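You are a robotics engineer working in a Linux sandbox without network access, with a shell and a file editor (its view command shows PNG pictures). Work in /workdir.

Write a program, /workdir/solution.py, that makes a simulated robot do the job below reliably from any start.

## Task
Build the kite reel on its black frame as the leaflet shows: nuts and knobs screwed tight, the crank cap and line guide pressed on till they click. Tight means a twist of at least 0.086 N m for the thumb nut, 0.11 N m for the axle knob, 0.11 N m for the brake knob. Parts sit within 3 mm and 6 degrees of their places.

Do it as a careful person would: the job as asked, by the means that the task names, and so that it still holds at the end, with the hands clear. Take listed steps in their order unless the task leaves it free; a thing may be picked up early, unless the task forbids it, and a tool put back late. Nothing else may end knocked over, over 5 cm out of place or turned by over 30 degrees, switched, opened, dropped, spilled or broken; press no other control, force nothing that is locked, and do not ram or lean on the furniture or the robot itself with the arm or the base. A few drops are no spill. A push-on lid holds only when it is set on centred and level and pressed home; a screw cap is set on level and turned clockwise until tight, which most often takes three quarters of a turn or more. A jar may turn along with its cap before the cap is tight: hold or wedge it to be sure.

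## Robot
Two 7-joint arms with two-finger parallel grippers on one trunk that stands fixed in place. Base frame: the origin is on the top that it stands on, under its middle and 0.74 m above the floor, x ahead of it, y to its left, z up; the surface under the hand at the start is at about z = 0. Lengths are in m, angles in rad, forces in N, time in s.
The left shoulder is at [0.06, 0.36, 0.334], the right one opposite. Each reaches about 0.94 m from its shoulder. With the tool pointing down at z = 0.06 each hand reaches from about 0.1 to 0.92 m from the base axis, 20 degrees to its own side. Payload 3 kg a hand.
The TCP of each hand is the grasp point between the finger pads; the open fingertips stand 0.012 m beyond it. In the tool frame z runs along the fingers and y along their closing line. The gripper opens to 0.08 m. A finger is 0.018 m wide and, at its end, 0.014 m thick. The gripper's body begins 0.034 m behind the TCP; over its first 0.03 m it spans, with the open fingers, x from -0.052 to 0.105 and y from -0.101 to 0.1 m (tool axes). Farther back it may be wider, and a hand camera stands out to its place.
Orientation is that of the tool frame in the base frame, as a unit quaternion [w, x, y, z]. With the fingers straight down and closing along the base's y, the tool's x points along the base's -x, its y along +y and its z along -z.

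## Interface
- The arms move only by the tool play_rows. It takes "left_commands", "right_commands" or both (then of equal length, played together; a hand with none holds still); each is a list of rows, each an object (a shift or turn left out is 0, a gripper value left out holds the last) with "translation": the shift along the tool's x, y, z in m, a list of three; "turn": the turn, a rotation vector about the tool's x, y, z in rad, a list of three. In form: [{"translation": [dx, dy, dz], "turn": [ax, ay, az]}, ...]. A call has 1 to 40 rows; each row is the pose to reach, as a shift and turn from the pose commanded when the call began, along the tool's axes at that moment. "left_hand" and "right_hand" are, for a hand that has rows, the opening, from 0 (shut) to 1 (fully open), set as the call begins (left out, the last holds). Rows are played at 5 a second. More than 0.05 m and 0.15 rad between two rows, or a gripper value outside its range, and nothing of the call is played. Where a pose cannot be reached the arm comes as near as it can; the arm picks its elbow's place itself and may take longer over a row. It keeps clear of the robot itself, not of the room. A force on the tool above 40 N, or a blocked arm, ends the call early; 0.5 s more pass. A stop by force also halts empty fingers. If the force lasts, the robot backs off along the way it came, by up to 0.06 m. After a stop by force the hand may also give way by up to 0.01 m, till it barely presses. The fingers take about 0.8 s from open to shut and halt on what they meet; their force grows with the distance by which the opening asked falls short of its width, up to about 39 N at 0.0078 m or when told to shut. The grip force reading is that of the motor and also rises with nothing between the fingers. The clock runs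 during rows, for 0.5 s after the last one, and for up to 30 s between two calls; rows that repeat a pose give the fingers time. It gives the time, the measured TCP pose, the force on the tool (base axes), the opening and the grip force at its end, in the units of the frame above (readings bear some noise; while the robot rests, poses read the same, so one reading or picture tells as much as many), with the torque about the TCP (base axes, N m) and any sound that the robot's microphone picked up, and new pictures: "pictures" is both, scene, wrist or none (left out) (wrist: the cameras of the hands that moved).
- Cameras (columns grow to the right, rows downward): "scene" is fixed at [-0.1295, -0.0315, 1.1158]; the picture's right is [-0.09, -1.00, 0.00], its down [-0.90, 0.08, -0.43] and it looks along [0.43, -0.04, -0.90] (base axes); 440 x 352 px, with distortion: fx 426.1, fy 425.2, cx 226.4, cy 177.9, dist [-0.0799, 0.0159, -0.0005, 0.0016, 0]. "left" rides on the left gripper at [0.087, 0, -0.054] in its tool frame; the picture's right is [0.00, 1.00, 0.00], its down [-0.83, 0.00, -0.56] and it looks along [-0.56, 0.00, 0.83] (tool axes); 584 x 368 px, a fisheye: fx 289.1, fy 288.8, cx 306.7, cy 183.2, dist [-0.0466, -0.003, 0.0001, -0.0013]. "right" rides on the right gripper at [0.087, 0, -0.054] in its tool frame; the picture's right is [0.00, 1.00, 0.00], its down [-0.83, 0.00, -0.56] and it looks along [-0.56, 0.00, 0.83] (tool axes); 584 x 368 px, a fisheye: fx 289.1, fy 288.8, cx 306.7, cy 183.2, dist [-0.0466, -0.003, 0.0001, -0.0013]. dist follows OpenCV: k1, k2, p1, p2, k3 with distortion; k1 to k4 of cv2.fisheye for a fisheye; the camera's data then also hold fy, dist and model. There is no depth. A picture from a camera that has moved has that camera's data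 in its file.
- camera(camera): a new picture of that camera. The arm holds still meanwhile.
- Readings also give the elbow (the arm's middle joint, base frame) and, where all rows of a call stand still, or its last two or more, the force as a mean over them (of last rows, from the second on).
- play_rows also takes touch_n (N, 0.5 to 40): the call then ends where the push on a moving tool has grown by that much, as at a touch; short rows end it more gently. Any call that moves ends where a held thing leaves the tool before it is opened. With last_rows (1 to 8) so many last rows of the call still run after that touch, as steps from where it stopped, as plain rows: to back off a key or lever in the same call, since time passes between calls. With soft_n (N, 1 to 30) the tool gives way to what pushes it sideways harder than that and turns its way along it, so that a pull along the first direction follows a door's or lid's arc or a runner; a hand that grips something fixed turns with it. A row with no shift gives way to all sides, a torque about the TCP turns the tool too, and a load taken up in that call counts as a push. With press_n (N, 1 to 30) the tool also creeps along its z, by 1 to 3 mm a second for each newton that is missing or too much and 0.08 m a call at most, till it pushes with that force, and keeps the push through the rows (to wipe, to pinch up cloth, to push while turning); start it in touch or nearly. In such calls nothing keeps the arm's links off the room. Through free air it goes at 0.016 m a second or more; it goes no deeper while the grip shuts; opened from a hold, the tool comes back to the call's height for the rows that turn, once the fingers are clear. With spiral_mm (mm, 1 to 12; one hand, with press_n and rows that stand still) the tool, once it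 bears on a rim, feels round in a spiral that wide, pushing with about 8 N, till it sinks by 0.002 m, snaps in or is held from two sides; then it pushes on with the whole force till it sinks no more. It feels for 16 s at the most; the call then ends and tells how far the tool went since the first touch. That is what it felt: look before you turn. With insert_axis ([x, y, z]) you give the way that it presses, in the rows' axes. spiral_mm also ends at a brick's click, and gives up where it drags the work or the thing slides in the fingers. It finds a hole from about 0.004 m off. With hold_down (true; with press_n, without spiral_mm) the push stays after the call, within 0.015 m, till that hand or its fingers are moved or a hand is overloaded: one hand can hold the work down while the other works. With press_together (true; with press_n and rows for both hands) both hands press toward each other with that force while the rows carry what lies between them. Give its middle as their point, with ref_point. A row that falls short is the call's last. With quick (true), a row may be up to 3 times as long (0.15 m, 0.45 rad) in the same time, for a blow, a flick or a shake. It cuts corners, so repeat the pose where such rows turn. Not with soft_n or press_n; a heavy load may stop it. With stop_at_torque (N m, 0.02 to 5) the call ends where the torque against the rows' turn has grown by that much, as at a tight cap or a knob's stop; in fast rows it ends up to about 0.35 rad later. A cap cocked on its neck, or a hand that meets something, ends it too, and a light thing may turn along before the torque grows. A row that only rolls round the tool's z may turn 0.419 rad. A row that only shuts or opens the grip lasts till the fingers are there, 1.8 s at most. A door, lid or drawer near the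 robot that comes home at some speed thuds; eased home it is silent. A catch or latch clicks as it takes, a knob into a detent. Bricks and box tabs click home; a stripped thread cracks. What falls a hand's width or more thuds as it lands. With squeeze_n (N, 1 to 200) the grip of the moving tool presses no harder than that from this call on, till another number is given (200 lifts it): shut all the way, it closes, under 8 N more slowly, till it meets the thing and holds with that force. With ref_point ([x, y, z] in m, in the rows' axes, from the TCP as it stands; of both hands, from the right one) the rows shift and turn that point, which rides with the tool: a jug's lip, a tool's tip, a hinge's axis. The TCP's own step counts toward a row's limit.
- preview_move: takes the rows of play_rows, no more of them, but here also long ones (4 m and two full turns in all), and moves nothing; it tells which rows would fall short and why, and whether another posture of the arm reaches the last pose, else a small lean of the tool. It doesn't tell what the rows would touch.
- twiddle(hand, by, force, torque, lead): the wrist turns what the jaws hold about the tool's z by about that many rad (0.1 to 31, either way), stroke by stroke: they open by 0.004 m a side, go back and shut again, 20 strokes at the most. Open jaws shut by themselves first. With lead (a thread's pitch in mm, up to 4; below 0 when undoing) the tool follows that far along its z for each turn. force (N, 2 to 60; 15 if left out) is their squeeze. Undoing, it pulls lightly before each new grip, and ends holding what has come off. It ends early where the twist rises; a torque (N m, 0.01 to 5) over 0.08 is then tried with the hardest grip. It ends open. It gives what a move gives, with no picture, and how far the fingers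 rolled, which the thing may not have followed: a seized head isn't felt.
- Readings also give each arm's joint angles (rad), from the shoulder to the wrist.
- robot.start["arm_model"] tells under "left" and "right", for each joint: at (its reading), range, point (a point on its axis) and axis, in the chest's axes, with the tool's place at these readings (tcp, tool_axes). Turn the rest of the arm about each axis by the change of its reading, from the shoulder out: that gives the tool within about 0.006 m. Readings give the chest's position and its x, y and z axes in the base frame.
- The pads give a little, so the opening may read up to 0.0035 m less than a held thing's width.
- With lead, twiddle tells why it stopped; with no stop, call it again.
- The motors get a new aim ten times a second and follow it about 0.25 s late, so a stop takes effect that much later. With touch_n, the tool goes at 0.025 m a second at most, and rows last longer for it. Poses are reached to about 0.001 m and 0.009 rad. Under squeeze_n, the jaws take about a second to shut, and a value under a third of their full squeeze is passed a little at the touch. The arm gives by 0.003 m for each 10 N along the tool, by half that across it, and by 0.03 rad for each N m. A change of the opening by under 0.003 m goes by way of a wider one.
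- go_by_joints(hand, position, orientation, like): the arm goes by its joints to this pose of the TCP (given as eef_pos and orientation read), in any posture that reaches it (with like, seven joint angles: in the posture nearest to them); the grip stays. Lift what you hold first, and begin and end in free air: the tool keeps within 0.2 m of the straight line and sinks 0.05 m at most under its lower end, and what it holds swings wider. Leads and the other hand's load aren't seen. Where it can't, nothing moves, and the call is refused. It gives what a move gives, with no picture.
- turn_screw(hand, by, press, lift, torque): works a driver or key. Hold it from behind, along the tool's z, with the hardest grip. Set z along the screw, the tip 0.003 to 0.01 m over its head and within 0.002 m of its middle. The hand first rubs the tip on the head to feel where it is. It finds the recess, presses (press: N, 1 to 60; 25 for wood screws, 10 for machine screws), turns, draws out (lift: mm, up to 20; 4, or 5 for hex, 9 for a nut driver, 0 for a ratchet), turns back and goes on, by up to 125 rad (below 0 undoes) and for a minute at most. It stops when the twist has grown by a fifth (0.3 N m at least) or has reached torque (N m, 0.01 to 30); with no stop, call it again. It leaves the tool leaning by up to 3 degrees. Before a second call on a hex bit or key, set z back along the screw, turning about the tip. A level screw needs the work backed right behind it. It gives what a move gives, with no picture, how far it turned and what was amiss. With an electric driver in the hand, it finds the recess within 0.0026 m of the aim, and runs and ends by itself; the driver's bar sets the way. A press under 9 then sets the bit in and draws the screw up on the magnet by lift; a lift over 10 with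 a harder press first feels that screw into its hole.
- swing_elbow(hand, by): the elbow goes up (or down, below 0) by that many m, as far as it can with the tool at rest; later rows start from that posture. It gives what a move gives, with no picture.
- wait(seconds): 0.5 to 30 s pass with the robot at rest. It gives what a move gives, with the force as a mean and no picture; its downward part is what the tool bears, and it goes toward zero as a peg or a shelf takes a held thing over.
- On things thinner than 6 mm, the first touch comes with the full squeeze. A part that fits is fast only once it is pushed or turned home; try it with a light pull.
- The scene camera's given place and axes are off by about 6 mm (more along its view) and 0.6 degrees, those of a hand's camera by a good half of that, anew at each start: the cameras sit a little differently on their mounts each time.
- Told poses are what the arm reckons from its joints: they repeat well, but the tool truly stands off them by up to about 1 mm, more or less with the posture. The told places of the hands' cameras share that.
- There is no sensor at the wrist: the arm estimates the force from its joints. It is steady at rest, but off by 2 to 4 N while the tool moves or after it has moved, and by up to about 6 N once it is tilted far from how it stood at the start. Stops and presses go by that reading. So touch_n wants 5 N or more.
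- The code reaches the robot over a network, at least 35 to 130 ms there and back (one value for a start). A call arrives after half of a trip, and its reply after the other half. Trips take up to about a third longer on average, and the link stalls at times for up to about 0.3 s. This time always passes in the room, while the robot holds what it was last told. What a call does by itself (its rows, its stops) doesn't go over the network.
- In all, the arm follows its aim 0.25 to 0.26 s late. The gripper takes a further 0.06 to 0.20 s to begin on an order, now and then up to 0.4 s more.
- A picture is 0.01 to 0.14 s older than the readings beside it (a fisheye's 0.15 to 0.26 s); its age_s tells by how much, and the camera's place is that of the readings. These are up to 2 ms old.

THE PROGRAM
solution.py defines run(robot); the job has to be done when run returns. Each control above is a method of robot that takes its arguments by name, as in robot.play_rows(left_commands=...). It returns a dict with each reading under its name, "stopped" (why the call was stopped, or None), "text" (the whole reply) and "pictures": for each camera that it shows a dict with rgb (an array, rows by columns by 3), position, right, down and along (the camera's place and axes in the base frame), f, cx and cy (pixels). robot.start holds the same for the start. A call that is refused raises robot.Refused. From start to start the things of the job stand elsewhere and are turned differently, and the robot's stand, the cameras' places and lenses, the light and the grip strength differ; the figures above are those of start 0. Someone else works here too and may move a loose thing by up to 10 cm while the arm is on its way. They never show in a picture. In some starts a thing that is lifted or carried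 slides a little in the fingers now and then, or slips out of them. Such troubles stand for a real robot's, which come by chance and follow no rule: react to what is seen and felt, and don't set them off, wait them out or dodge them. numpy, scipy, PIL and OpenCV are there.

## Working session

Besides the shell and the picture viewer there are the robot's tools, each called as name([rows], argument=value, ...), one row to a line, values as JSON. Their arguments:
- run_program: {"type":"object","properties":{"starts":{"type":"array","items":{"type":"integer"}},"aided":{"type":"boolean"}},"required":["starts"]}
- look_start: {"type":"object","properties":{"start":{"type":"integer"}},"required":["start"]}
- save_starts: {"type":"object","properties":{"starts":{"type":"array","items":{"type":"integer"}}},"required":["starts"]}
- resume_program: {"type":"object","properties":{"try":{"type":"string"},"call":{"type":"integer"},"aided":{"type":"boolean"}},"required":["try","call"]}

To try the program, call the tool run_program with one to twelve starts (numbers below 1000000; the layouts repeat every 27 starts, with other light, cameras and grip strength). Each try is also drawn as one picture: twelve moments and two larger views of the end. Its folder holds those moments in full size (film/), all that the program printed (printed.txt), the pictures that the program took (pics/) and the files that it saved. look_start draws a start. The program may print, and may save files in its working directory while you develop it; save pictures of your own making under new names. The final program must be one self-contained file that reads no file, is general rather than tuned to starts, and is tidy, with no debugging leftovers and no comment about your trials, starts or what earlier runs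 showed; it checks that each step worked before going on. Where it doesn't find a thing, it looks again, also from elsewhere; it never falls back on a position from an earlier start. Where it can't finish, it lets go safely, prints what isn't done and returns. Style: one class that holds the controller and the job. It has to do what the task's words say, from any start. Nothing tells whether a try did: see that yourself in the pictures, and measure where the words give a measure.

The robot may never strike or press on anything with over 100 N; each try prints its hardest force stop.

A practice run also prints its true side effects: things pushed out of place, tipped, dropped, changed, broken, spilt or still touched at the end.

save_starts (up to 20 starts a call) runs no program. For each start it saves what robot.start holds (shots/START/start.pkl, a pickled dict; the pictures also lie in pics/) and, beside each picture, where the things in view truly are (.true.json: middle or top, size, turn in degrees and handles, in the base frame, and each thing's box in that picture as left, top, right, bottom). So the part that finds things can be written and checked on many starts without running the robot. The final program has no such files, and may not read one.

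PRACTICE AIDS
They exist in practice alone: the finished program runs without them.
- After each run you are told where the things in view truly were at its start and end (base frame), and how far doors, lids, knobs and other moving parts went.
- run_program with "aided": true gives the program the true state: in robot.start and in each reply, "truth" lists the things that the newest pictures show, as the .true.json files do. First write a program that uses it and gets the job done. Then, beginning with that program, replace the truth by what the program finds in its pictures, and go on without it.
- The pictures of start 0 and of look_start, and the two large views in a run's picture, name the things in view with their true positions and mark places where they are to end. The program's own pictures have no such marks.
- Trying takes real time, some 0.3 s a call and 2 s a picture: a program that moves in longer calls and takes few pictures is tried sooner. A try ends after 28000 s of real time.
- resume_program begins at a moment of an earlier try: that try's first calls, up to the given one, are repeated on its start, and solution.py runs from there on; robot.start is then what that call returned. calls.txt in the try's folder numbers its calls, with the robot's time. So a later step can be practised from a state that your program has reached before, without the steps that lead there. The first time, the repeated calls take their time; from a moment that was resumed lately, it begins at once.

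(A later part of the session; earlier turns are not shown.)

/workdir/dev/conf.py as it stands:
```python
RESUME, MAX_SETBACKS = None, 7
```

```bash
cd /workdir; cat src/x_skills.py
```

```text
    # ---------------------------------------------------------------- measuring from close by

    def two_views(self, hand, position, axes, opening, without=None):
        """From above this pose, looks steeply down at what lies under it, and then from the pose."""
        points = self.obstacles(without=without)
        room, forward = cKDTree(points), heading(tool_yaw(axes))
        for ahead, up in ((0.05, 0.025), (0.05, 0.06), (0.03, 0.08), (0.0, 0.08)):
            outlook = position + ahead * forward + up * UP
            if (self.hand_gap(outlook - 0.02 * UP, axes, opening, points) > 0.006
                    and self.posture(hand, outlook, axes, room)):
                break
        self.reach(hand, position + up * UP, axes)
        self.move(hand, outlook, axes)
        views = [self.look(hand)]
        self.reach(hand, position + up * UP, axes)
        self.reach(hand, position, axes)
        return views + [self.look(hand)]

    def reach(self, hand, position, axes=None, **options):
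        if not self.move(hand, position, axes, **options):
            raise RuntimeError(f"the {hand} hand was stopped on its way")

    def approach(self, hand, position, axes, above, roll_room=0.15):
        if not self.travel(hand, position, axes, above, roll_room):
            raise RuntimeError(f"the {hand} arm finds no way to its goal")

    def cover(self, pose, without=None):
        """The solids of the parts that are on the reel, in the frame of this pose."""
        solids = [np.zeros((0, 6))]
        for part in self.parts:
            if part.state == "fitted" and part is not without and part.step.post not in ("socket", "brake post"):
                own = SHAPES[part.kind]
                places = part.pose[:3] + own[:, :3] * [1, 1, 0] @ rot(2, part.pose[3]).T
                places = (places - pose[:3]) @ rot(2, pose[3])
                solids.append(np.c_[places[:, :2], own[:, 2:4], own[:, 4:] + places[:, 2:]])
        return np.vstack(solids)

    def measure_post(self, views, step):
        """The pose of the step's post in these views; its height is the arm's error there."""
        solids = POSTS[step.post][2].copy()
        solids[:, 4] = np.maximum(solids[:, 4], step.seat * (step.post != "socket"))
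        if step.kind == "crank cap":
            solids[:, 4] = 0.098
        solids = solids[solids[:, 5] >= solids[:, 4]]
        pose = self.seat(step) * [1, 1, 0, 1, 0, 0]
        turn, cover = 0.1 * (step.post == "studs"), [self.cover(pose)]
        poses = pose_grid(pose, 0.004 if turn else 0.006, 0.001, turn, 0.02)
        pose = self.best_pose(views[0], np.vstack([solids, *cover]), poses)[0]
        starts = [pose] + [self.best_pose(view, solids, pose_grid(pose, 0.002, 0.0005), cover)[0] for view in views]
        pose, worth = max((self.fit(views, solids, start, [0.003, 0.003, 0.001, turn, 0, 0], cover)
                           for start in starts), key=lambda found: found[1])
        if worth < 0.3:
            raise RuntimeError(f"the {step.post} is not where it should be")
        if turn:
            self.turned_reel(pose[3])
        return pose

    def turned_reel(self, yaw):
        """Notes the reel's heading, and with it where the parts on it stand."""
        self.reel_yaw = yaw
        for part in self.parts:
            if part.state == "fitted":
                part.pose[[0, 1, 3]] = self.seat(part.step)[[0, 1, 3]]

    def measure_reel(self):
        """Finds the axle and the reel's heading from above; gives the view."""
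        position, axes = self.frame[:3] + [0.03, 0, 0.16], tool_axes(0.0)
        hand = self.handiest(position, axes)
        self.approach(hand, position, axes, 0.0)
        view, pose = self.look(hand), make_pose(self.frame[:3] * [1, 1, 0], self.reel_yaw)
        solids = np.vstack([SHAPES["axle"], self.cover(pose)])
        radii = np.hypot(solids[:, 0], solids[:, 1])
        half = np.pi if radii.max() > STUD_RADIUS + 0.01 else np.pi / 3
        pose = max((self.best_pose(view, solids[radii > 0.01],
                                   pose_grid(pose + [0, 0, 0, turn, 0, 0], 0.002, 0.001, 0.03, 0.015),
                                   [solids[radii < 0.01]])
                    for turn in np.arange(-half, half, 0.075)), key=lambda found: found[1])[0]
        pose, worth = self.fit([view], solids, pose, [0.002, 0.002, 0.0005, 0.05, 0, 0])
        if worth < 0.3:
            raise RuntimeError("the reel does not look as it should")
        self.frame[:2] = pose[:2]
        self.turned_reel(pose[3])
        return view

    def seen_in_hand(self, view):
        """Where this view shows the held part, in the tool's frame."""
        held = view.held
        pose = np.r_[view.tcp + view.tool @ held.offset,
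                     Rotation.from_matrix(view.tool @ held.axes).as_euler("ZXY")]
        solids = SHAPES[held.part.kind]
        poses = pose_grid(pose, 0.004, 0.001)
        pose = self.best_pose(view, solids, poses, past_load=False)[0]
        pose = self.fit([view], solids, pose, [0.003, 0.003, 0, 0, 0, 0], past_load=False)[0]
        return (pose[:3] - view.tcp) @ view.tool

    def check_grip(self, hand):
        """Looks whether the held part still sits in the fingers as it was gripped."""
        held = self.held[hand]
        slide = np.linalg.norm(self.seen_in_hand(self.look(hand)) - held.seen)
        if slide > (0.0022 if held.part.kind in LARGE else 0.0032):
            raise RuntimeError(f"the {held.part.kind} slid in the fingers")

    # ---------------------------------------------------------------- picking up and setting down

    def outlooks(self, spot):
        """Views of this spot from close by, each from another side."""
        for hand in sorted(SIDE, key=lambda hand: -SIDE[hand] * spot[1]):
            for yaw in np.array([0, 2, -2, 1, -1, 3]) * np.pi / 3:
                axes, points = tool_axes(yaw), self.obstacles()
                places = (spot + height * UP - back * heading(yaw) for back, height in OUTLOOKS)
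                if any(self.hand_gap(place, axes, FULL_OPENING, points) > 0.015
                       and self.travel(hand, place, axes) for place in places):
                    self.set_opening(hand, FULL_OPENING)
                    view = self.look(hand)
                    self.update_parts(view)
                    yield view

    def examine(self, part):
        """Looks at a part that may have fallen from three sides, to tell what it is and how it rests."""
        alike = next((kinds for kinds in (BLACK_KINDS, RINGS) if part.kind in kinds), [part.kind])
        kinds, middle, floor = self.at_large(alike), middle_of(part), floor_of(part)
        self.dropped.update(kinds)
        views = (view for view in self.outlooks(np.r_[middle[:2], floor]) if not any(
            self.covers(view, middle[None], item)[0] for item in self.fixtures + self.fitted()))
        views = list(islice(views, 3))
        for found in self.loose():
            if distance(middle_of(found), middle) < 0.02 and found.trust < np.inf and found.kind in alike:
                worth = 0.0
                if views and kinds:
                    spot = np.r_[middle_of(found)[:2], floor]
                    found.kind, found.pose, worth = self.resting_in(views, kinds, spot)
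                    found.trust, found.view = np.inf, views[0]
                    if found.kind in LARGE:
                        self.find_yaw(views[0], found)
                if worth < 0.25:
                    self.forget(found)

    def find_again(self, part, plan, above):
        """Looks at a loose part from above its grip; gives it and its pose as this arm measures it."""
        kind, position = part.kind, part.pose[:3] + plan.reach
        self.set_opening(plan.hand, plan.opening)
        self.approach(plan.hand, position, plan.axes, above + 0.06)
        views = self.two_views(plan.hand, position + above * UP, plan.axes, plan.opening)
        for view in views:
            self.update_parts(view)
        found = next((other for other in self.loose(kind) if distance(other.pose, part.pose) < 0.012), None)
        if not found or toppled(found.pose) != toppled(part.pose):
            if kind in TALL:
                self.dropped.add(kind)
            raise RuntimeError(f"the {kind} is no longer where it was")
        pose = np.r_[found.pose[:3], part.pose[3:]]
        if kind in SYMMETRY:
            pose[3] += wrap(found.pose[3] - pose[3], SYMMETRY[kind])
        turn = 0.1 * (kind in SYMMETRY or abs(pose_axes(pose)[2, 2]) < 0.7)
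        pose = self.best_pose(views[0], SHAPES[kind], pose_grid(pose, 0.004, 0.001, 2 * turn, 0.04))[0]
        pose, worth = self.fit(views, SHAPES[kind], pose, [0.003, 0.003, 0.001, turn, 0, 0])
        if worth < (0.45 if found.trust < np.inf else 0.2):
            found.trust = 0.0
            self.dropped.add(kind)
            raise RuntimeError(f"the {kind} does not look as it should")
        found.pose[[0, 1, 3]] = pose[[0, 1, 3]]
        return found, pose

    def pick(self, part, plan):
        """Finds the part again from close by, grips it as planned and lifts it."""
        hand, kind, planned = plan.hand, part.kind, part.pose[3]
        self.tried.append((kind, hand, tool_yaw(plan.axes)))
        top = (TOPS[kind] @ pose_axes(part.pose).T)[:, 2].max()
        above = max(top + 0.03 - plan.reach[2], 0.025)
        part, pose = self.find_again(part, plan, above)
        turn = rot(2, pose[3] - planned)
        axes, position = turn @ plan.axes, pose[:3] + turn @ plan.reach
        if (abs(pose[3] - planned) > 0.3
                or self.hand_gap(position, axes, plan.opening, self.obstacles(without=part)) < 0.0012):
            raise RuntimeError(f"the {kind} needs another grip")
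        self.reach(hand, position + above * UP, axes)
        self.settle(hand, position + above * UP, axes)
        self.shift(hand, -above * UP, step=0.02, touch_n=10)
        part.trust = min(part.trust, 1.0)
        if np.linalg.norm(self.tcp(hand) - position) > 0.003:
            raise RuntimeError(f"the fingers did not get down round the {kind}")
        self.shut(hand, 25 if kind == "line guide" else 200)
        misfit = self.width(hand) - plan.width
        if self.width(hand) < 0.004 or not (fallen(part) or -0.005 < misfit < 0.002):
            raise RuntimeError(f"the fingers did not close on the {kind}")
        offset = (pose[:3] - self.tcp(hand)) @ self.tool(hand)
        offset[1], part.state = plan.offset[1], "held"
        held = self.held[hand] = SimpleNamespace(
            part=part, offset=offset, axes=self.tool(hand).T @ pose_axes(pose), width=self.width(hand),
            yaw=tool_yaw(axes), lean=plan.lean, tipping=plan.tipping)
        if plan.placing is not None:
            held.seen = self.seen_in_hand(self.look(hand))
        self.shift(hand, 0.02 * UP, step=0.005)
        self.shift(hand, (TRAVEL_HEIGHT - self.aim[hand][0][2]) * UP, step=0.02)

    def foot(self, hand):
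        return (self.tcp(hand) + self.tool(hand) @ self.held[hand].offset)[2]

    def lower(self, hand, height, force=6):
        """Lowers the held part to that height or until it touches."""
        self.shift(hand, (height - self.foot(hand)) * UP, step=0.003, rest=2, touch_n=force)

    def let_go(self, hand, pose, state):
        held = self.held[hand]
        self.set_opening(hand, held.width + 0.01)
        held.part.pose, held.part.state, self.held[hand] = pose, state, None

    @staticmethod
    def setting(held):
        """The tool's lean and height for setting the held part down, and how far it may then sink.

        A toppled part is tipped up by a quarter turn, or by as much of it as the table allows.
        """
        wanted = held.lean + held.tipping
        for lean in np.linspace(wanted, held.lean, 40):
            axes = tool_axes(0.0, lean)
            height = part_depth(held.part.kind, axes @ held.axes) - (axes @ held.offset)[2]
            if hand_depth(axes) < height + 0.0025:
                break
        return lean, max(height, hand_depth(axes) + 0.001), 0.004 * (lean == wanted)

    def set_down_ways(self, hand, lean, height):
        """The tool's poses for setting the held part down where it is easy to take, with the part's own."""
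        held, easy = self.held[hand], {}
        kind, tilts = held.part.kind, held.part.pose[4:] * (lean == held.lean)
        step = [step for step in STEPS if step.kind == kind][len(self.fitted(kind)) % COUNT[kind]]
        spots = self.free_spots(kind, hand, self.seat(step))
        yaws = sorted(YAWS[::2], key=lambda yaw: abs(wrap(yaw - tool_yaw(self.tool(hand)))))
        for step, spot, yaw in product((step, None), spots, yaws):
            axes = tool_axes(yaw, lean)
            position = np.r_[(spot - axes @ held.offset)[:2], height]
            pose = resting_pose(kind, spot, np.r_[held.part.pose[3] + yaw - held.yaw, tilts])
            key = bool(step), *spot, yaw * (kind in SYMMETRY or toppled(pose))
            if (easy.get(key, True) and self.has_room(held, position, axes, pose)
                    and self.posture(hand, position, axes, cKDTree(self.obstacles()))):
                easy[key] = key in easy or self.easy_to_grip(kind, pose, step)
                if easy[key]:
                    yield position, axes, pose

    def has_room(self, held, position, axes, pose):
        points = self.obstacles()
        return (np.linalg.norm(points[:, :2] - pose[:2], axis=1).min() > RADIUS[held.part.kind] + 0.025
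                and self.hand_gap(position, axes, held.width + 0.02, points) > 0.01)

    def put_aside(self, hand):
        """Sets the held part down on a free spot of the table."""
        held = self.held[hand]
        part, (lean, height, sink) = held.part, self.setting(held)
        self.rise(hand, TRAVEL_HEIGHT)
        for position, axes, pose in self.set_down_ways(hand, lean, height):
            if not self.travel(hand, position, axes, 0.07):
                continue
            self.update_parts(self.look(hand))
            if self.has_room(held, position, axes, pose) and self.move(hand, position + 0.015 * UP):
                self.move(hand, position - sink * UP, step=0.003, rest=2, touch_n=6)
                if toppled(part.pose):
                    self.dropped.add(part.kind)
                part.trust = 0.0
                self.let_go(hand, pose, "loose")
                self.shift(hand, 0.05 * UP, step=0.01)
                self.update_parts(self.look(hand))
                return
        raise RuntimeError(f"there is no room to set the {part.kind} down")

    # ---------------------------------------------------------------- fitting a part

    def find_post(self, hand, step, axes, offset):
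        """Measures the step's post with the empty hand, held as it will be with the part in it."""
        position = np.r_[self.seat(step)[:2], step.let_go] - axes @ offset
        above = POSTS[step.post][2][:, 5].max() + 0.014 - step.let_go
        self.set_opening(hand, 0.04)
        self.approach(hand, position, axes, above + 0.04, self.roll_room(step))
        return self.measure_post(self.two_views(hand, position + above * UP, axes, 0.04), step)

    def slide_on(self, hand, step, post, axes):
        """Carries the held part to the post and lowers it, feeling for the way in where it catches."""
        goal = post[2] + step.let_go
        position = np.r_[post[:2], goal] - axes @ self.held[hand].offset
        above = POSTS[step.post][2][:, 5].max() + 0.005 - step.let_go
        self.approach(hand, position, axes, above + 0.01, self.roll_room(step))
        self.check_grip(hand)
        self.reach(hand, position + above * UP, axes)
        self.settle(hand, position + above * UP, axes)
        for width in (2, 3, 4, 0):
            self.lower(hand, goal - 0.003)
            if self.foot(hand) < goal + 0.002:
                return
            if width:
                self.shift(hand, np.zeros(3), rest=1, press_n=10, spiral_mm=width)
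                self.shift(hand, 0.001 * UP)
        raise RuntimeError(f"the {step.kind} does not go on the {step.post}")

    def press_home(self, hand, step, post):
        """Presses the held part down, harder each time, until it clicks."""
        for force in (10, 14, 19, 25, 32):
            if not self.clicked:
                self.shift(hand, 0.001 * UP)
                self.lower(hand, post[2] + step.seat - 0.006, force)
        if not self.clicked:
            raise RuntimeError(f"the {step.kind} does not click")

    def roll(self, hand, by, sink=0.0, wait=0, **options):
        """Turns the tool about its own axis, after sinking a little and waiting for some rows."""
        count = 1 + int(abs(by) / 0.4)
        rows = [{"translation": [0.0, 0.0, sink], "turn": [0.0, 0.0, by * share]}
                for share in np.r_[np.zeros(wait), np.arange(1, count + 1) / count]]
        stopped = self.call("play_rows", **{hand + "_commands": rows}, **options)["stopped"]
        position, axes = self.aim[hand]
        self.after_move(hand, None if stopped else position + sink * axes[:, 2], axes @ rot(2, by))
        if stopped:
            raise RuntimeError(f"the {hand} hand was stopped while turning")

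    def go_round(self, hand, place, opening):
        """Lowers the open fingers until their tips are at this place, on either side of what is there."""
        position, axes = place + FINGERTIP * UP, self.aim[hand][1]
        self.set_opening(hand, opening)
        self.reach(hand, np.r_[place[:2], self.aim[hand][0][2]])
        self.reach(hand, position + 0.02 * UP)
        self.settle(hand, position + 0.02 * UP, axes)
        self.shift(hand, -0.02 * UP, step=0.01, touch_n=10)
        if self.tcp(hand)[2] > position[2] + 0.003:
            raise RuntimeError("the fingers met something on their way down")

    def screw_tight(self, part, pose):
        """Turns the part at this pose stroke by stroke, down its thread and until the fingers slip on it.

        The squeeze limits the twist, which is read as the torque that goes when the fingers open.
        """
        hand, (pitch, wanted, squeeze, stroke) = part.hand, SCREWS[part.kind]
        (width, tips), depth = GRIPS[part.kind], max(0.0, pose[2] - part.step.seat)
        left_to_turn = 2 * np.pi * (depth - 0.0015) / pitch
        part.turned = float(np.clip(THREAD_TURN - left_to_turn, 0.0, part.turned))
        self.go_round(hand, pose[:3] + tips * UP, width + 0.008)
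        ahead, twists = 0.0, []
        while len(twists) < 30:
            seated = part.turned > THREAD_TURN + 1
            by = 0.7 if seated else min(stroke, THREAD_TURN + 1.7 - part.turned)
            self.roll(hand, -by / 2 - ahead)
            sink = min(depth, pitch * by / 2 / np.pi)
            self.roll(hand, by, sink, 5, squeeze_n=squeeze, **{hand + "_hand": 0.0})
            gripped, loaded = self.width(hand), self.reading[hand + "_ft_torque"][2]
            self.set_opening(hand, width + 0.008)
            if gripped < width - 0.005:
                break
            part.turned, ahead, depth = part.turned + by, by / 2, depth - sink
            part.fast = part.turned > 2 * np.pi
            if seated:
                twists.append(loaded - self.reading[hand + "_ft_torque"][2])
                if len(twists) >= 5 and np.mean(twists[-6:]) > wanted + 0.01:
                    self.roll(hand, -ahead)
                    return
                squeeze += 1.0 * (4 < len(twists) < 11)
        raise RuntimeError(f"the {part.kind} does not get tight")

    def seat_bearing(self, hand, step, pose):
        """Feels whether the bearing is down in its hub, and rocks the hub sideways until it is."""
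        top = step.seat + HEIGHT["bearing"]
        for sway in (0.001, 0.0015, 0.002, 0.0025, 0.0):
            self.go_round(hand, np.r_[pose[:2], top + 0.012], 0.012)
            self.shift(hand, -0.016 * UP, step=0.003, rest=2, touch_n=8)
            seated = self.tcp(hand)[2] - FINGERTIP < top + 0.0012
            self.shift(hand, 0.015 * UP)
            if seated:
                return
            if sway:
                self.go_round(hand, np.r_[pose[:2], top - 0.0075], 0.042)
                self.shut(hand, 15)
                rows = [{"translation": (sway * heading(angle)).tolist()} for angle in np.arange(24) * np.pi / 4]
                self.call("play_rows", **{hand + "_commands": rows + [{"translation": [0.0, 0.0, 0.0]}]})
                self.set_opening(hand, 0.042)
                self.shift(hand, 0.025 * UP)
        raise RuntimeError("the bearing does not sink into its hub")

    def colour_share(self, view, kind, pose):
        """How much of the top of a part at this pose has that part's colour."""
        pixels = self.project(view, pose[:3] + top_points(SHAPES[kind][:1]) @ pose_axes(pose).T)
        columns, rows = np.clip(pixels.round().astype(int), 0, np.array(view.colours.shape[::-1]) - 1).T
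        return np.mean(view.colours[rows, columns] == COLOURS[kind])

    def inspect(self, part):
        """Looks at a part on its post from above; gives its pose there, and forgets it if it is gone."""
        hand, step = part.hand, part.step
        axes = tool_axes(part.tool_yaw + self.seat(step)[3])
        position = np.r_[part.pose[:2], step.let_go + GRIPS[part.kind][1] + FINGERTIP]
        self.rise(hand, INSPECTION_HEIGHT)
        self.set_opening(hand, 0.06)
        if distance(self.tcp(hand), position) > 0.06 or abs(wrap(tool_yaw(self.tool(hand)) - tool_yaw(axes))) > 0.3:
            self.approach(hand, position, axes, INSPECTION_HEIGHT - position[2], self.roll_room(step))
        views = self.two_views(hand, np.r_[position[:2], INSPECTION_HEIGHT], axes, 0.06)
        solids, cover = SHAPES[part.kind], [self.cover(part.pose, part)]
        pose = self.best_pose(views[0], solids, pose_grid(part.pose, 0.003, 0.001), cover)[0]
        pose, worth = self.fit(views, solids, pose, [0.003, 0.003, 0.003, 0, 0, 0], cover)
        coloured = part.kind in LARGE or self.colour_share(views[0], part.kind, pose) > 0.5
        if not (part.fast or worth > 0.42 and coloured):
            self.forget(part)
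            self.dropped.add(part.kind)
            raise RuntimeError(f"the {part.kind} is not on its {step.post}")
        return pose

    def turn_reel_home(self):
        """Turns the reel by its crank until the crank points at the robot, as in the leaflet."""
        for _ in range(4):
            self.measure_reel()
            turn = wrap(self.frame[3] + FINAL_YAW - self.reel_yaw)
            if abs(turn) < 0.035:
                return
            grip = self.fitted("crank grip")[0]
            hand, pose = grip.hand, self.inspect(grip)
            self.go_round(hand, pose[:3] + 0.022 * UP, 0.03)
            self.shut(hand, 10)
            for yaw in self.reel_yaw + np.linspace(0, turn, 2 + int(abs(turn) / 0.15))[1:]:
                self.shift(hand, CRANK_RADIUS * (heading(yaw) - heading(self.reel_yaw)), step=0.003)
                self.turned_reel(yaw)
            self.set_opening(hand, 0.03)
            self.rise(hand, INSPECTION_HEIGHT)
        raise RuntimeError("the crank does not stay where it is turned")
```

```bash
cd /workdir; cat src/m_motion.py; cat dev/full.py
```

```text
    # ---------------------------------------------------------------- readings and plain moves

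    def call(self, control, **arguments):
        self.reading = getattr(self.robot, control)(**arguments)
        self.clicked |= "snap" in self.reading["text"] or "click" in self.reading["text"]
        return self.reading

    def tcp(self, hand):
        return np.array(self.reading[hand + "_eef_pos"])

    def tool(self, hand):
        return Rotation.from_quat(np.roll(self.reading[hand + "_orientation"], -1)).as_matrix()

    def joints(self, hand):
        return np.array(self.reading[hand + "_joint angles"])

    def width(self, hand):
        return self.reading[hand + "_grip_width"]

    def after_move(self, hand, position=None, axes=None):
        """Notes the commanded pose, from which rows count, and makes sure that no load was lost."""
        if position is None or np.linalg.norm(position - self.tcp(hand)) > 0.015:
            position, axes = self.tcp(hand), self.tool(hand)
        self.aim[hand], held = (position, axes), self.held[hand]
        if held and self.width(hand) < held.width - 0.003:
            self.held[hand] = None
            self.forget(held.part)
            self.dropped.add(held.part.kind)
            raise RuntimeError(f"the {held.part.kind} slipped out of the fingers")

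    def move(self, hand, position, axes=None, step=0.04, rest=0, **options):
        """Moves the tool along a straight line; tells whether it went the whole way."""
        start, frame = self.aim[hand]
        axes = frame if axes is None else axes
        shift, turn = (position - start) @ frame, Rotation.from_matrix(frame.T @ axes).as_rotvec()
        count = min(40 - rest, 1 + int(max(np.linalg.norm(shift) / step, np.linalg.norm(turn) / 0.1)))
        rows = [{"translation": (shift * share).tolist(), "turn": (turn * share).tolist()}
                for share in np.minimum(np.arange(1, count + rest + 1) / count, 1)]
        reply = self.call("play_rows", **{hand + "_commands": rows}, **options)
        short = "out of reach" in reply["text"]
        self.after_move(hand, None if reply["stopped"] or short or "press_n" in options else position, axes)
        return not (reply["stopped"] or short and np.linalg.norm(position - self.tcp(hand)) > 0.003)

    def shift(self, hand, by, **options):
        return self.move(hand, self.aim[hand][0] + by, **options)

    def set_opening(self, hand, opening):
        share = float(np.clip(opening / FULL_OPENING, 0, 1))
        self.shift(hand, np.zeros(3), rest=2, **{hand + "_hand": share})

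    def shut(self, hand, squeeze):
        self.shift(hand, np.zeros(3), rest=5, squeeze_n=squeeze, **{hand + "_hand": 0.0})

    def settle(self, hand, position, axes):
        """Nudges the tool until the measured pose is this one; joint friction leaves it short."""
        for _ in range(7):
            miss = position - self.tcp(hand)
            turn = Rotation.from_matrix(axes @ self.tool(hand).T).as_rotvec()
            if np.abs(miss / [1, 1, 2.5]).max() < 0.00026 and np.abs(turn).max() < 0.007:
                return
            self.move(hand, self.aim[hand][0] + 0.6 * miss,
                      Rotation.from_rotvec(0.5 * turn).as_matrix() @ self.aim[hand][1])

    # ---------------------------------------------------------------- planning the way

    def obstacles(self, things=None, without=None):
        """Points on top of these things, or of everything that stands on the table."""
        return np.vstack([np.array([[9.0, 9.0, -1.0]])] + [
            item.pose[:3] + TOPS[item.kind] @ pose_axes(item.pose).T
            for item in things or self.fixtures + self.parts if item is not without and item.state != "held"])

    @staticmethod
    def hand_gap(position, axes, opening, points):
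        """The least distance between the points and the gripper on its way down to this pose."""
        points = points[(np.abs(points[:, :2] - position[:2]) < 0.17).all(1)]
        if axes[2, 2] > -0.999:
            points = np.vstack([points - depth * UP for depth in (0, 0.01, 0.02, 0.035, 0.05, 0.07, 0.1)])
        local = (points - position) @ axes
        local = local[(np.abs(local[:, :2]) < 0.13).all(1) & (local[:, 2] < 0.04)][:, None]
        x, y, a, b, _, front = hand_solids(opening).T
        outside = np.stack([np.abs(local[..., 0] - x) - a, np.abs(local[..., 1] - y) - b,
                            local[..., 2] - front], -1)
        gaps = np.linalg.norm(np.maximum(outside, 0), axis=-1) + np.minimum(outside.max(-1), 0)
        return gaps.min(initial=0.025)

    @staticmethod
    def robot_gap(hand, joints, other_joints):
        """The arm's least distance from the trunk, the other arm and itself."""
        balls = arm_balls(hand, joints)[..., :FINGERS, :]
        centres = np.vstack([TRUNK[:, :3], arm_balls(OTHER[hand], other_joints)])
        radii, sizes = RADII[:FINGERS], np.r_[TRUNK[:, 3], RADII + ARM_MARGIN]
        return np.min([
            ball_gap(balls[..., FOREARM:, :], radii[FOREARM:], centres, sizes),
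            ball_gap(balls[..., WRIST:, :], radii[WRIST:], balls[..., :FOREARM, :], radii[:FOREARM]),
            ball_gap(balls[..., GRIPPER:, :], radii[GRIPPER:], balls[..., FOREARM:WRIST - 1, :],
                     radii[FOREARM:WRIST - 1])], axis=0)

    def wall_gap(self, balls):
        return self.wall - (balls[..., 0] + RADII).max(-1)

    def posture(self, hand, position, axes, room, roll_room=0.15):
        """The plainest posture above this pose from which the tool can come straight down to it.

        Returns the joint angles and their cost, or None if no posture is clear all the way.
        """
        rolls = np.arange(*self.limits[6], 0.05)
        joints = np.array([postures(hand, np.r_[position[:2], z], axes, rolls)
                           for z in np.linspace(max(position[2], TRAVEL_HEIGHT), position[2], 4)])
        margins = np.minimum(joints - self.limits[:, 0], self.limits[:, 1] - joints)
        margins = np.nan_to_num(margins - np.r_[JOINT_MARGINS, roll_room], nan=-1.0)
        either_shoulder = margins.reshape(4, -1, 2, 7).max(2).min(0).repeat(2, 0)
        margins = np.minimum(margins[0], either_shoulder)
        usable = (margins > 0).all(1) & (np.ptp(joints[..., 4], axis=0) < 1.5)
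        if not usable.any():
            return None
        costs = (np.abs(joints[0][:, [2, 4]]).sum(1) + 4 * np.maximum(0.2 - margins, 0).sum(1))[usable]
        order = np.argsort(costs)
        order = np.r_[order[:8], order[8::4]]
        joints, costs = joints[:, usable][:, order], costs[order]
        balls = arm_balls(hand, joints[-1])
        table_gaps = room.query(balls[:, :GRIPPER])[0] - RADII[:GRIPPER]
        robot_gaps = self.robot_gap(hand, joints, rest_posture(OTHER[hand], position))
        gaps = np.min([robot_gaps.min(0), table_gaps.min(1) - 0.01, self.wall_gap(balls)], axis=0)
        costs = np.where(gaps > 0.003, costs + 30 * np.maximum(0.03 - gaps, 0), np.inf)
        return (joints[0, costs.argmin()], costs.min()) if np.isfinite(costs.min()) else None

    def way_gap(self, hand, start, end, room):
        """The least clearance of the arm and its load on a straight way in joint space."""
        joints = np.linspace(start, end, 2 + int(np.abs(end - start).max() / 0.07))
        balls = arm_balls(hand, joints)
        gaps = [self.robot_gap(hand, joints, self.joints(OTHER[hand])).min(),
                (room.query(balls)[0] - RADII).min(), (balls[..., 2] - RADII).min() - 0.06,
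                self.wall_gap(balls).min()]
        if held := self.held[hand]:
            place, axes = joint_frames(hand, joints)[6]
            rims = edges_of(SHAPES[held.part.kind], UP)[0][::12] @ held.axes.T + held.offset
            rims = place[:, None] + rims @ axes.swapaxes(-1, -2)
            gaps += [room.query(rims)[0].min(),
                     ball_gap(rims, np.zeros(rims.shape[1]), TRUNK[:, :3], TRUNK[:, 3]).min()]
        return min(gaps)

    def clear_way(self, hand, start, goal):
        """The stops of a short and roomy way between two postures, or else of the least narrow one."""
        room = cKDTree(self.obstacles())
        wanted = min(0.025, *(self.way_gap(hand, end, end, room) - 0.004 for end in (start, goal)))

        def candidates():
            yield np.array([start, goal])
            stations = [found[0] for (x, y), z in product(STATIONS, (0.2, 0.34))
                        if (found := self.posture(hand, np.array([x, y * SIDE[hand], z]),
                                                  tool_axes(0.0), room))]
            detours = [np.array([start, *stops, goal]) for count in (1, 2)
                       for stops in permutations(stations, count)]
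            detours.sort(key=lambda way: np.linalg.norm(np.diff(way[:, :6], axis=0), axis=1).sum())
            yield from detours[:60]

        narrow = []
        for way in candidates():
            way[:, 6] = np.linspace(start[6], goal[6], len(way))
            gap = min(self.way_gap(hand, a, b, room) for a, b in zip(way, way[1:]))
            if gap >= wanted:
                return way
            if gap >= wanted - 0.017:
                narrow.append((gap - 0.003 * len(way), way))
        return max(narrow, key=lambda entry: entry[0], default=(0, None))[1]

    def go_to_joints(self, hand, goal):
        """Goes to a posture on a checked way, in stages short enough for the arm to keep to it."""
        way = self.clear_way(hand, self.joints(hand), goal)
        return way is not None and all(
            self.go_stage(hand, joints) for a, b in zip(way, way[1:])
            for joints in np.linspace(a, b, 2 + int(np.abs(b - a)[:6].max() / 1.2))[1:])

    def go_stage(self, hand, goal):
        """Goes by the joints; where that is refused, the tool is led along the same way by rows."""
        place, axes = joint_frames(hand, goal)[6]
        try:
            reply = self.call("go_by_joints", hand=hand, position=place.tolist(), like=goal.tolist(),
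                              orientation=np.roll(Rotation.from_matrix(axes).as_quat(), 1).tolist())
        except self.robot.Refused:
            return all(self.move(hand, *joint_frames(hand, joints)[6])
                       for joints in np.linspace(self.joints(hand), goal, 6)[1:])
        self.after_move(hand, None if reply["stopped"] else place, axes)
        return not reply["stopped"]

    def rise(self, hand, height):
        if self.aim[hand][0][2] < height - 0.002:
            self.shift(hand, UP * (height - self.aim[hand][0][2]))

    def park(self, hand, rest=PARKED):
        """Takes the arm to its rest at the side, trying again from higher up if it must."""
        if np.abs(self.joints(hand) - rest).max() < 0.2:
            return
        if rest_posture(hand, self.tcp(OTHER[hand])) is not PARKED and hand in self.resting:
            self.park(OTHER[hand])
        for height in (TRAVEL_HEIGHT, 0.26, SURVEY_HEIGHT):
            self.rise(hand, height)
            if self.go_to_joints(hand, rest):
                self.resting.add(hand)
                return
        raise RuntimeError(f"the {hand} arm finds no way to its rest")

    def travel(self, hand, position, axes, above=0.0, roll_room=0.15, limit=np.inf):
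        """Takes the tool over the things on the table and down to this pose, or to above it."""
        found = self.posture(hand, position, axes, cKDTree(self.obstacles()), roll_room)
        if not found or found[1] > limit:
            return False
        rest = rest_posture(OTHER[hand], position)
        if rest is not PARKED or OTHER[hand] not in self.resting:
            self.park(OTHER[hand], rest)
        self.rise(hand, TRAVEL_HEIGHT)
        self.resting.discard(hand)
        return (self.go_to_joints(hand, found[0])
                and (position[2] >= TRAVEL_HEIGHT or self.move(hand, position + above * UP, axes)))

import time, traceback
NAMES = {'reel spacer': 'spacer', 'line spool': 'spool', 'ball bearing': 'bearing'}
exec(open('/workdir/dev/conf.py').read())
class Dev(ReelBuilder):
    def look(self, hand):
        self.call('wait', seconds=0.5)
        r = self.robot.camera(camera=hand); self.truth = r.get('truth', []) or []
        v = self.make_view(hand, r['pictures'][hand]); v.n = self.robot.n
        return v
    def true(self, kind, pose):
        T = [t for t in self.truth if NAMES.get(t['name'], t['name']) == kind]
        return min(T, key=lambda t: np.linalg.norm(np.array(t['centre']) - pose[:3]), default=None)
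    def at(self): return f"#{self.robot.n} t{self.reading['time']:.0f} r{time.time() - self.t0:.0f}"
    def calibrate(self, hand, views):
        super().calibrate(hand, views); t = self.true('reel frame', self.frame)
        log('calibrated', hand, self.mount[hand] * 1000, self.frame * 1000, t and (t['centre'], t['yaw']), self.at())
    def get_ready(self):
        super().get_ready()
        log('ready', [f.kind for f in self.fixtures[5:]], [(p.kind, *(p.pose[:2] * 1000).round().astype(int).tolist(), round(p.trust, 1)) for p in self.parts], self.at())
    def pick(self, part, plan):
        log(' pick', part.kind, part.pose[:4] * 1000, plan.hand, 'yaw', round(np.degrees(tool_yaw(plan.axes))), 'lean', plan.lean, 'open', round(plan.opening, 3), self.at())
        super().pick(part, plan); h = self.held[plan.hand]; t = self.true(part.kind, h.part.pose)
        log('  held', h.part.pose[:4] * 1000, t and (t['centre'], t['yaw']), 'offset', h.offset * 1000, 'seen', getattr(h, 'seen', 0) * 1000.0, 'w', h.width, self.at())
    def fit(self, views, solids, pose, spread, *a, **k):
        p, w = super().fit(views, solids, pose, spread, *a, **k)
        who = sys._getframe(1).f_code.co_name
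        if who == '<genexpr>': who = sys._getframe(2).f_code.co_name
        if who not in ('frame_in', 'resting_in', '<listcomp>'): log('    fit', who, [getattr(v, 'n', 0) for v in views], (p - pose)[:4] * 1000, round(w, 2))
        return p, w
    def seen_in_hand(self, view):
        o = super().seen_in_hand(view); t = self.true(view.held.part.kind, view.tcp)
        log('    in hand', o * 1000, t and ((np.array(t['centre']) - view.tcp) @ view.tool * 1000, t['tilt']))
        return o
    def measure_post(self, views, step):
        p = super().measure_post(views, step); log('  post', step.post, (p - self.seat(step) * [1, 1, 0, 1, 0, 0])[:4] * 1000, self.at()); return p
    def measure_reel(self):
        view = super().measure_reel(); hand = view.hand; t = self.true('studded flange', self.frame); u = self.true('crank flange', self.frame)
        log('  reel', hand, self.frame[:2] * 1000, round(np.degrees(self.reel_yaw), 1), [(t['centre'], t['yaw'] - 90) for t in (t, u) if t and t['centre'][2] > .04], self.at()); return view
    def resting_in(self, views, kinds, spot):
        k, p, w = super().resting_in(views, kinds, spot); t = self.true(k, p)
        log('  RESTS', [v.n for v in views], k, p[:3] * 1000, np.degrees(p[3:]).round(), round(w, 2), t and (t['centre'], t['yaw'], t['tilt']), self.at()); return k, p, w

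    def lower(self, hand, height, force=6):
        super().lower(hand, height, force); log('  lower to', round(height * 1000, 1), 'foot', round(self.foot(hand) * 1000, 1))
    def put_aside(self, hand):
        log(' put aside', self.at()); super().put_aside(hand)
    def search(self, kind):
        log(' search', kind, self.at()); super().search(kind)
    def set_opening(self, hand, opening):
        before = self.reading[hand + '_ft_torque'][2], self.width(hand)
        super().set_opening(hand, opening)
        if sys._getframe(1).f_code.co_name == 'screw_tight': self.twists.append(round(before[0] - self.reading[hand + '_ft_torque'][2], 2))
    def screw_tight(self, *a):
        self.twists = []
        try: super().screw_tight(*a)
        finally: log('  twists', self.twists, self.at())
    def inspect(self, part):
        r = super().inspect(part); t = self.true(part.kind, part.pose)
        log('  fitted', part.kind, r[:3] * 1000, t and (t['centre'], t['foot_top_z'], t['yaw'], t['tilt']), self.at())
        return r

    def fit_part(self, step):
        i = next(k for k, s in enumerate(STEPS) if s is step)
        if i != self.step_no: self.step_no = i; self.setbacks = 0; self.save(i)
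        log('== step', i, step.kind, self.at())
        return super().fit_part(step)
    def recover(self):
        self.setbacks += 1
        if self.setbacks > MAX_SETBACKS: self.setbacks = -9; raise LookupError('dev limit')
        super().recover()
    def save(self, i):
        d = {a: v for a, v in self.__dict__.items() if a not in ('robot', 'reading', 'rng', 'get_ready', 'make_room', 'fit_part')}
        d['parts'] = [SimpleNamespace(**{**vars(p), 'view': SimpleNamespace(time=p.view.time)}) if hasattr(p, 'view') else p for p in d['parts']]
        d['parts'] = [SimpleNamespace(**{**vars(p), 'step': next(k for k, s in enumerate(STEPS) if s is p.step)}) if hasattr(p, 'step') else p for p in d['parts']]
        pickle.dump((i, self.robot.n, d), open(f'state{i}.pkl', 'wb')); log('saved', i, self.robot.n)
NOTES = []
def print(*a): NOTES.append(a[0][:70]); log('!!', *a, traceback.format_exc().splitlines()[-3].strip()[:60] if sys.exc_info()[0] else '')
def run(robot):
    first = 0
    if RESUME:
        first, n, d = pickle.load(open(RESUME, 'rb'))
        robot.start['arm_model'] = pickle.load(open('/workdir/shots/0/start.pkl', 'rb'))['arm_model']
        b = Dev(Proxy(robot, n)); b.__dict__.update(d)
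        for p in b.parts:
            if hasattr(p, 'step'): p.step = STEPS[p.step]
    else: b = Dev(Proxy(robot))
    b.t0 = time.time(); b.setbacks = 0; b.truth = []; b.step_no = -1
    try:
        if RESUME:
            b.get_ready = lambda: None
            if first > 0: b.make_room = lambda: None
            fit = b.fit_part; b.fit_part = lambda step: None if any(step is s for s in STEPS[:first]) else fit(step)
        b.build()
        sys.stdout.write(f'ended at step {b.step_no} {b.at()} {NOTES[-3:]}\n')
    except Exception as e:
        log(traceback.format_exc()); sys.stdout.write(f'FAILED step {b.step_no} {e!r} {b.at()}\n')
```

```bash
cd /workdir; cat dev/proxy.py; cat tools/trace.py
```

```text
import pickle, sys, os
np.set_printoptions(precision=2, suppress=True, linewidth=170)
LOG = open('log.txt', 'w')
def log(*a):
    LOG.write(' '.join(map(str, a)) + '\n'); LOG.flush()
class Proxy:
    def __init__(s, robot, first=0):
        s._r = robot; s.start = robot.start; s.Refused = robot.Refused; s.n = first; s.f = open('replies.pkl', 'wb'); s.truth = {}
        pickle.dump((first, 'start', {}, robot.start), s.f)
    def __getattr__(s, name):
        def go(**k):
            try:
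                r = getattr(s._r, name)(**k)
            except s.Refused as e:
                log('   REFUSED', name, str(e)[:300]); pickle.dump((s.n, name, k, 'refused'), s.f); raise
            s.n += 1
            pickle.dump((s.n, name, k, r), s.f); s.f.flush()
            h = k.get('hand') or k.get('camera') or ('left' if 'left_commands' in k else 'right')
            extra = [l for l in r['text'].splitlines() if not l.startswith(('left_', 'right_', 'chest', 'time', 'truth', 'Picture', 'picture', 'stops so far', 'head pan')) and 'joints allow' not in l]
            if name != 'wait' and name != 'camera' and (r.get('stopped') or name == 'twiddle' or extra or 'press_n' in k or 'touch_n' in k):
                log(f'   #{s.n}', name, {a: b for a, b in k.items() if 'commands' not in a and a not in ('position', 'like', 'orientation')}, np.array(r[h + '_eef_pos']) * 1000, 'F', r[h + '_ft_force'], 'T', r[h + '_ft_torque'], 'w', r[h + '_grip_width'], ' | '.join(extra).replace("; the commanded pose now lies on the row's line, as far along as the tool got", '').replace('the force on the tool changed by as much as was asked', 'TOUCH')[:420])
            return r
        return go
from off import *
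import sys
run,a0,a1=sys.argv[1],int(sys.argv[2]),int(sys.argv[3]); kind=sys.argv[4] if len(sys.argv)>4 else None
for n,name,a,r in replies(run):
    if r=='refused' or not a0<=n<=a1: continue
    T=[(t['centre'],t['tilt']) for t in r.get('truth') or [] if t['name']==kind]
    if name=='camera': print(n,'camera',T); continue
    if name=='wait': continue
    h=a.get('hand') or ('left' if 'left_commands' in a else 'right')
    R=Rotation.from_quat(np.roll(r[h+'_orientation'],-1)).as_matrix()
    print(n,name,h,np.array(r[h+'_eef_pos'])*1000,'yaw',round(np.degrees(tool_yaw(R))),'lean',round(np.degrees(np.arccos(-R[2,2]))),'w',r[h+'_grip_width'],'F',r[h+'_ft_force'],'ff',r[h+'_finger_force'],r['stopped'] or '',T)
```

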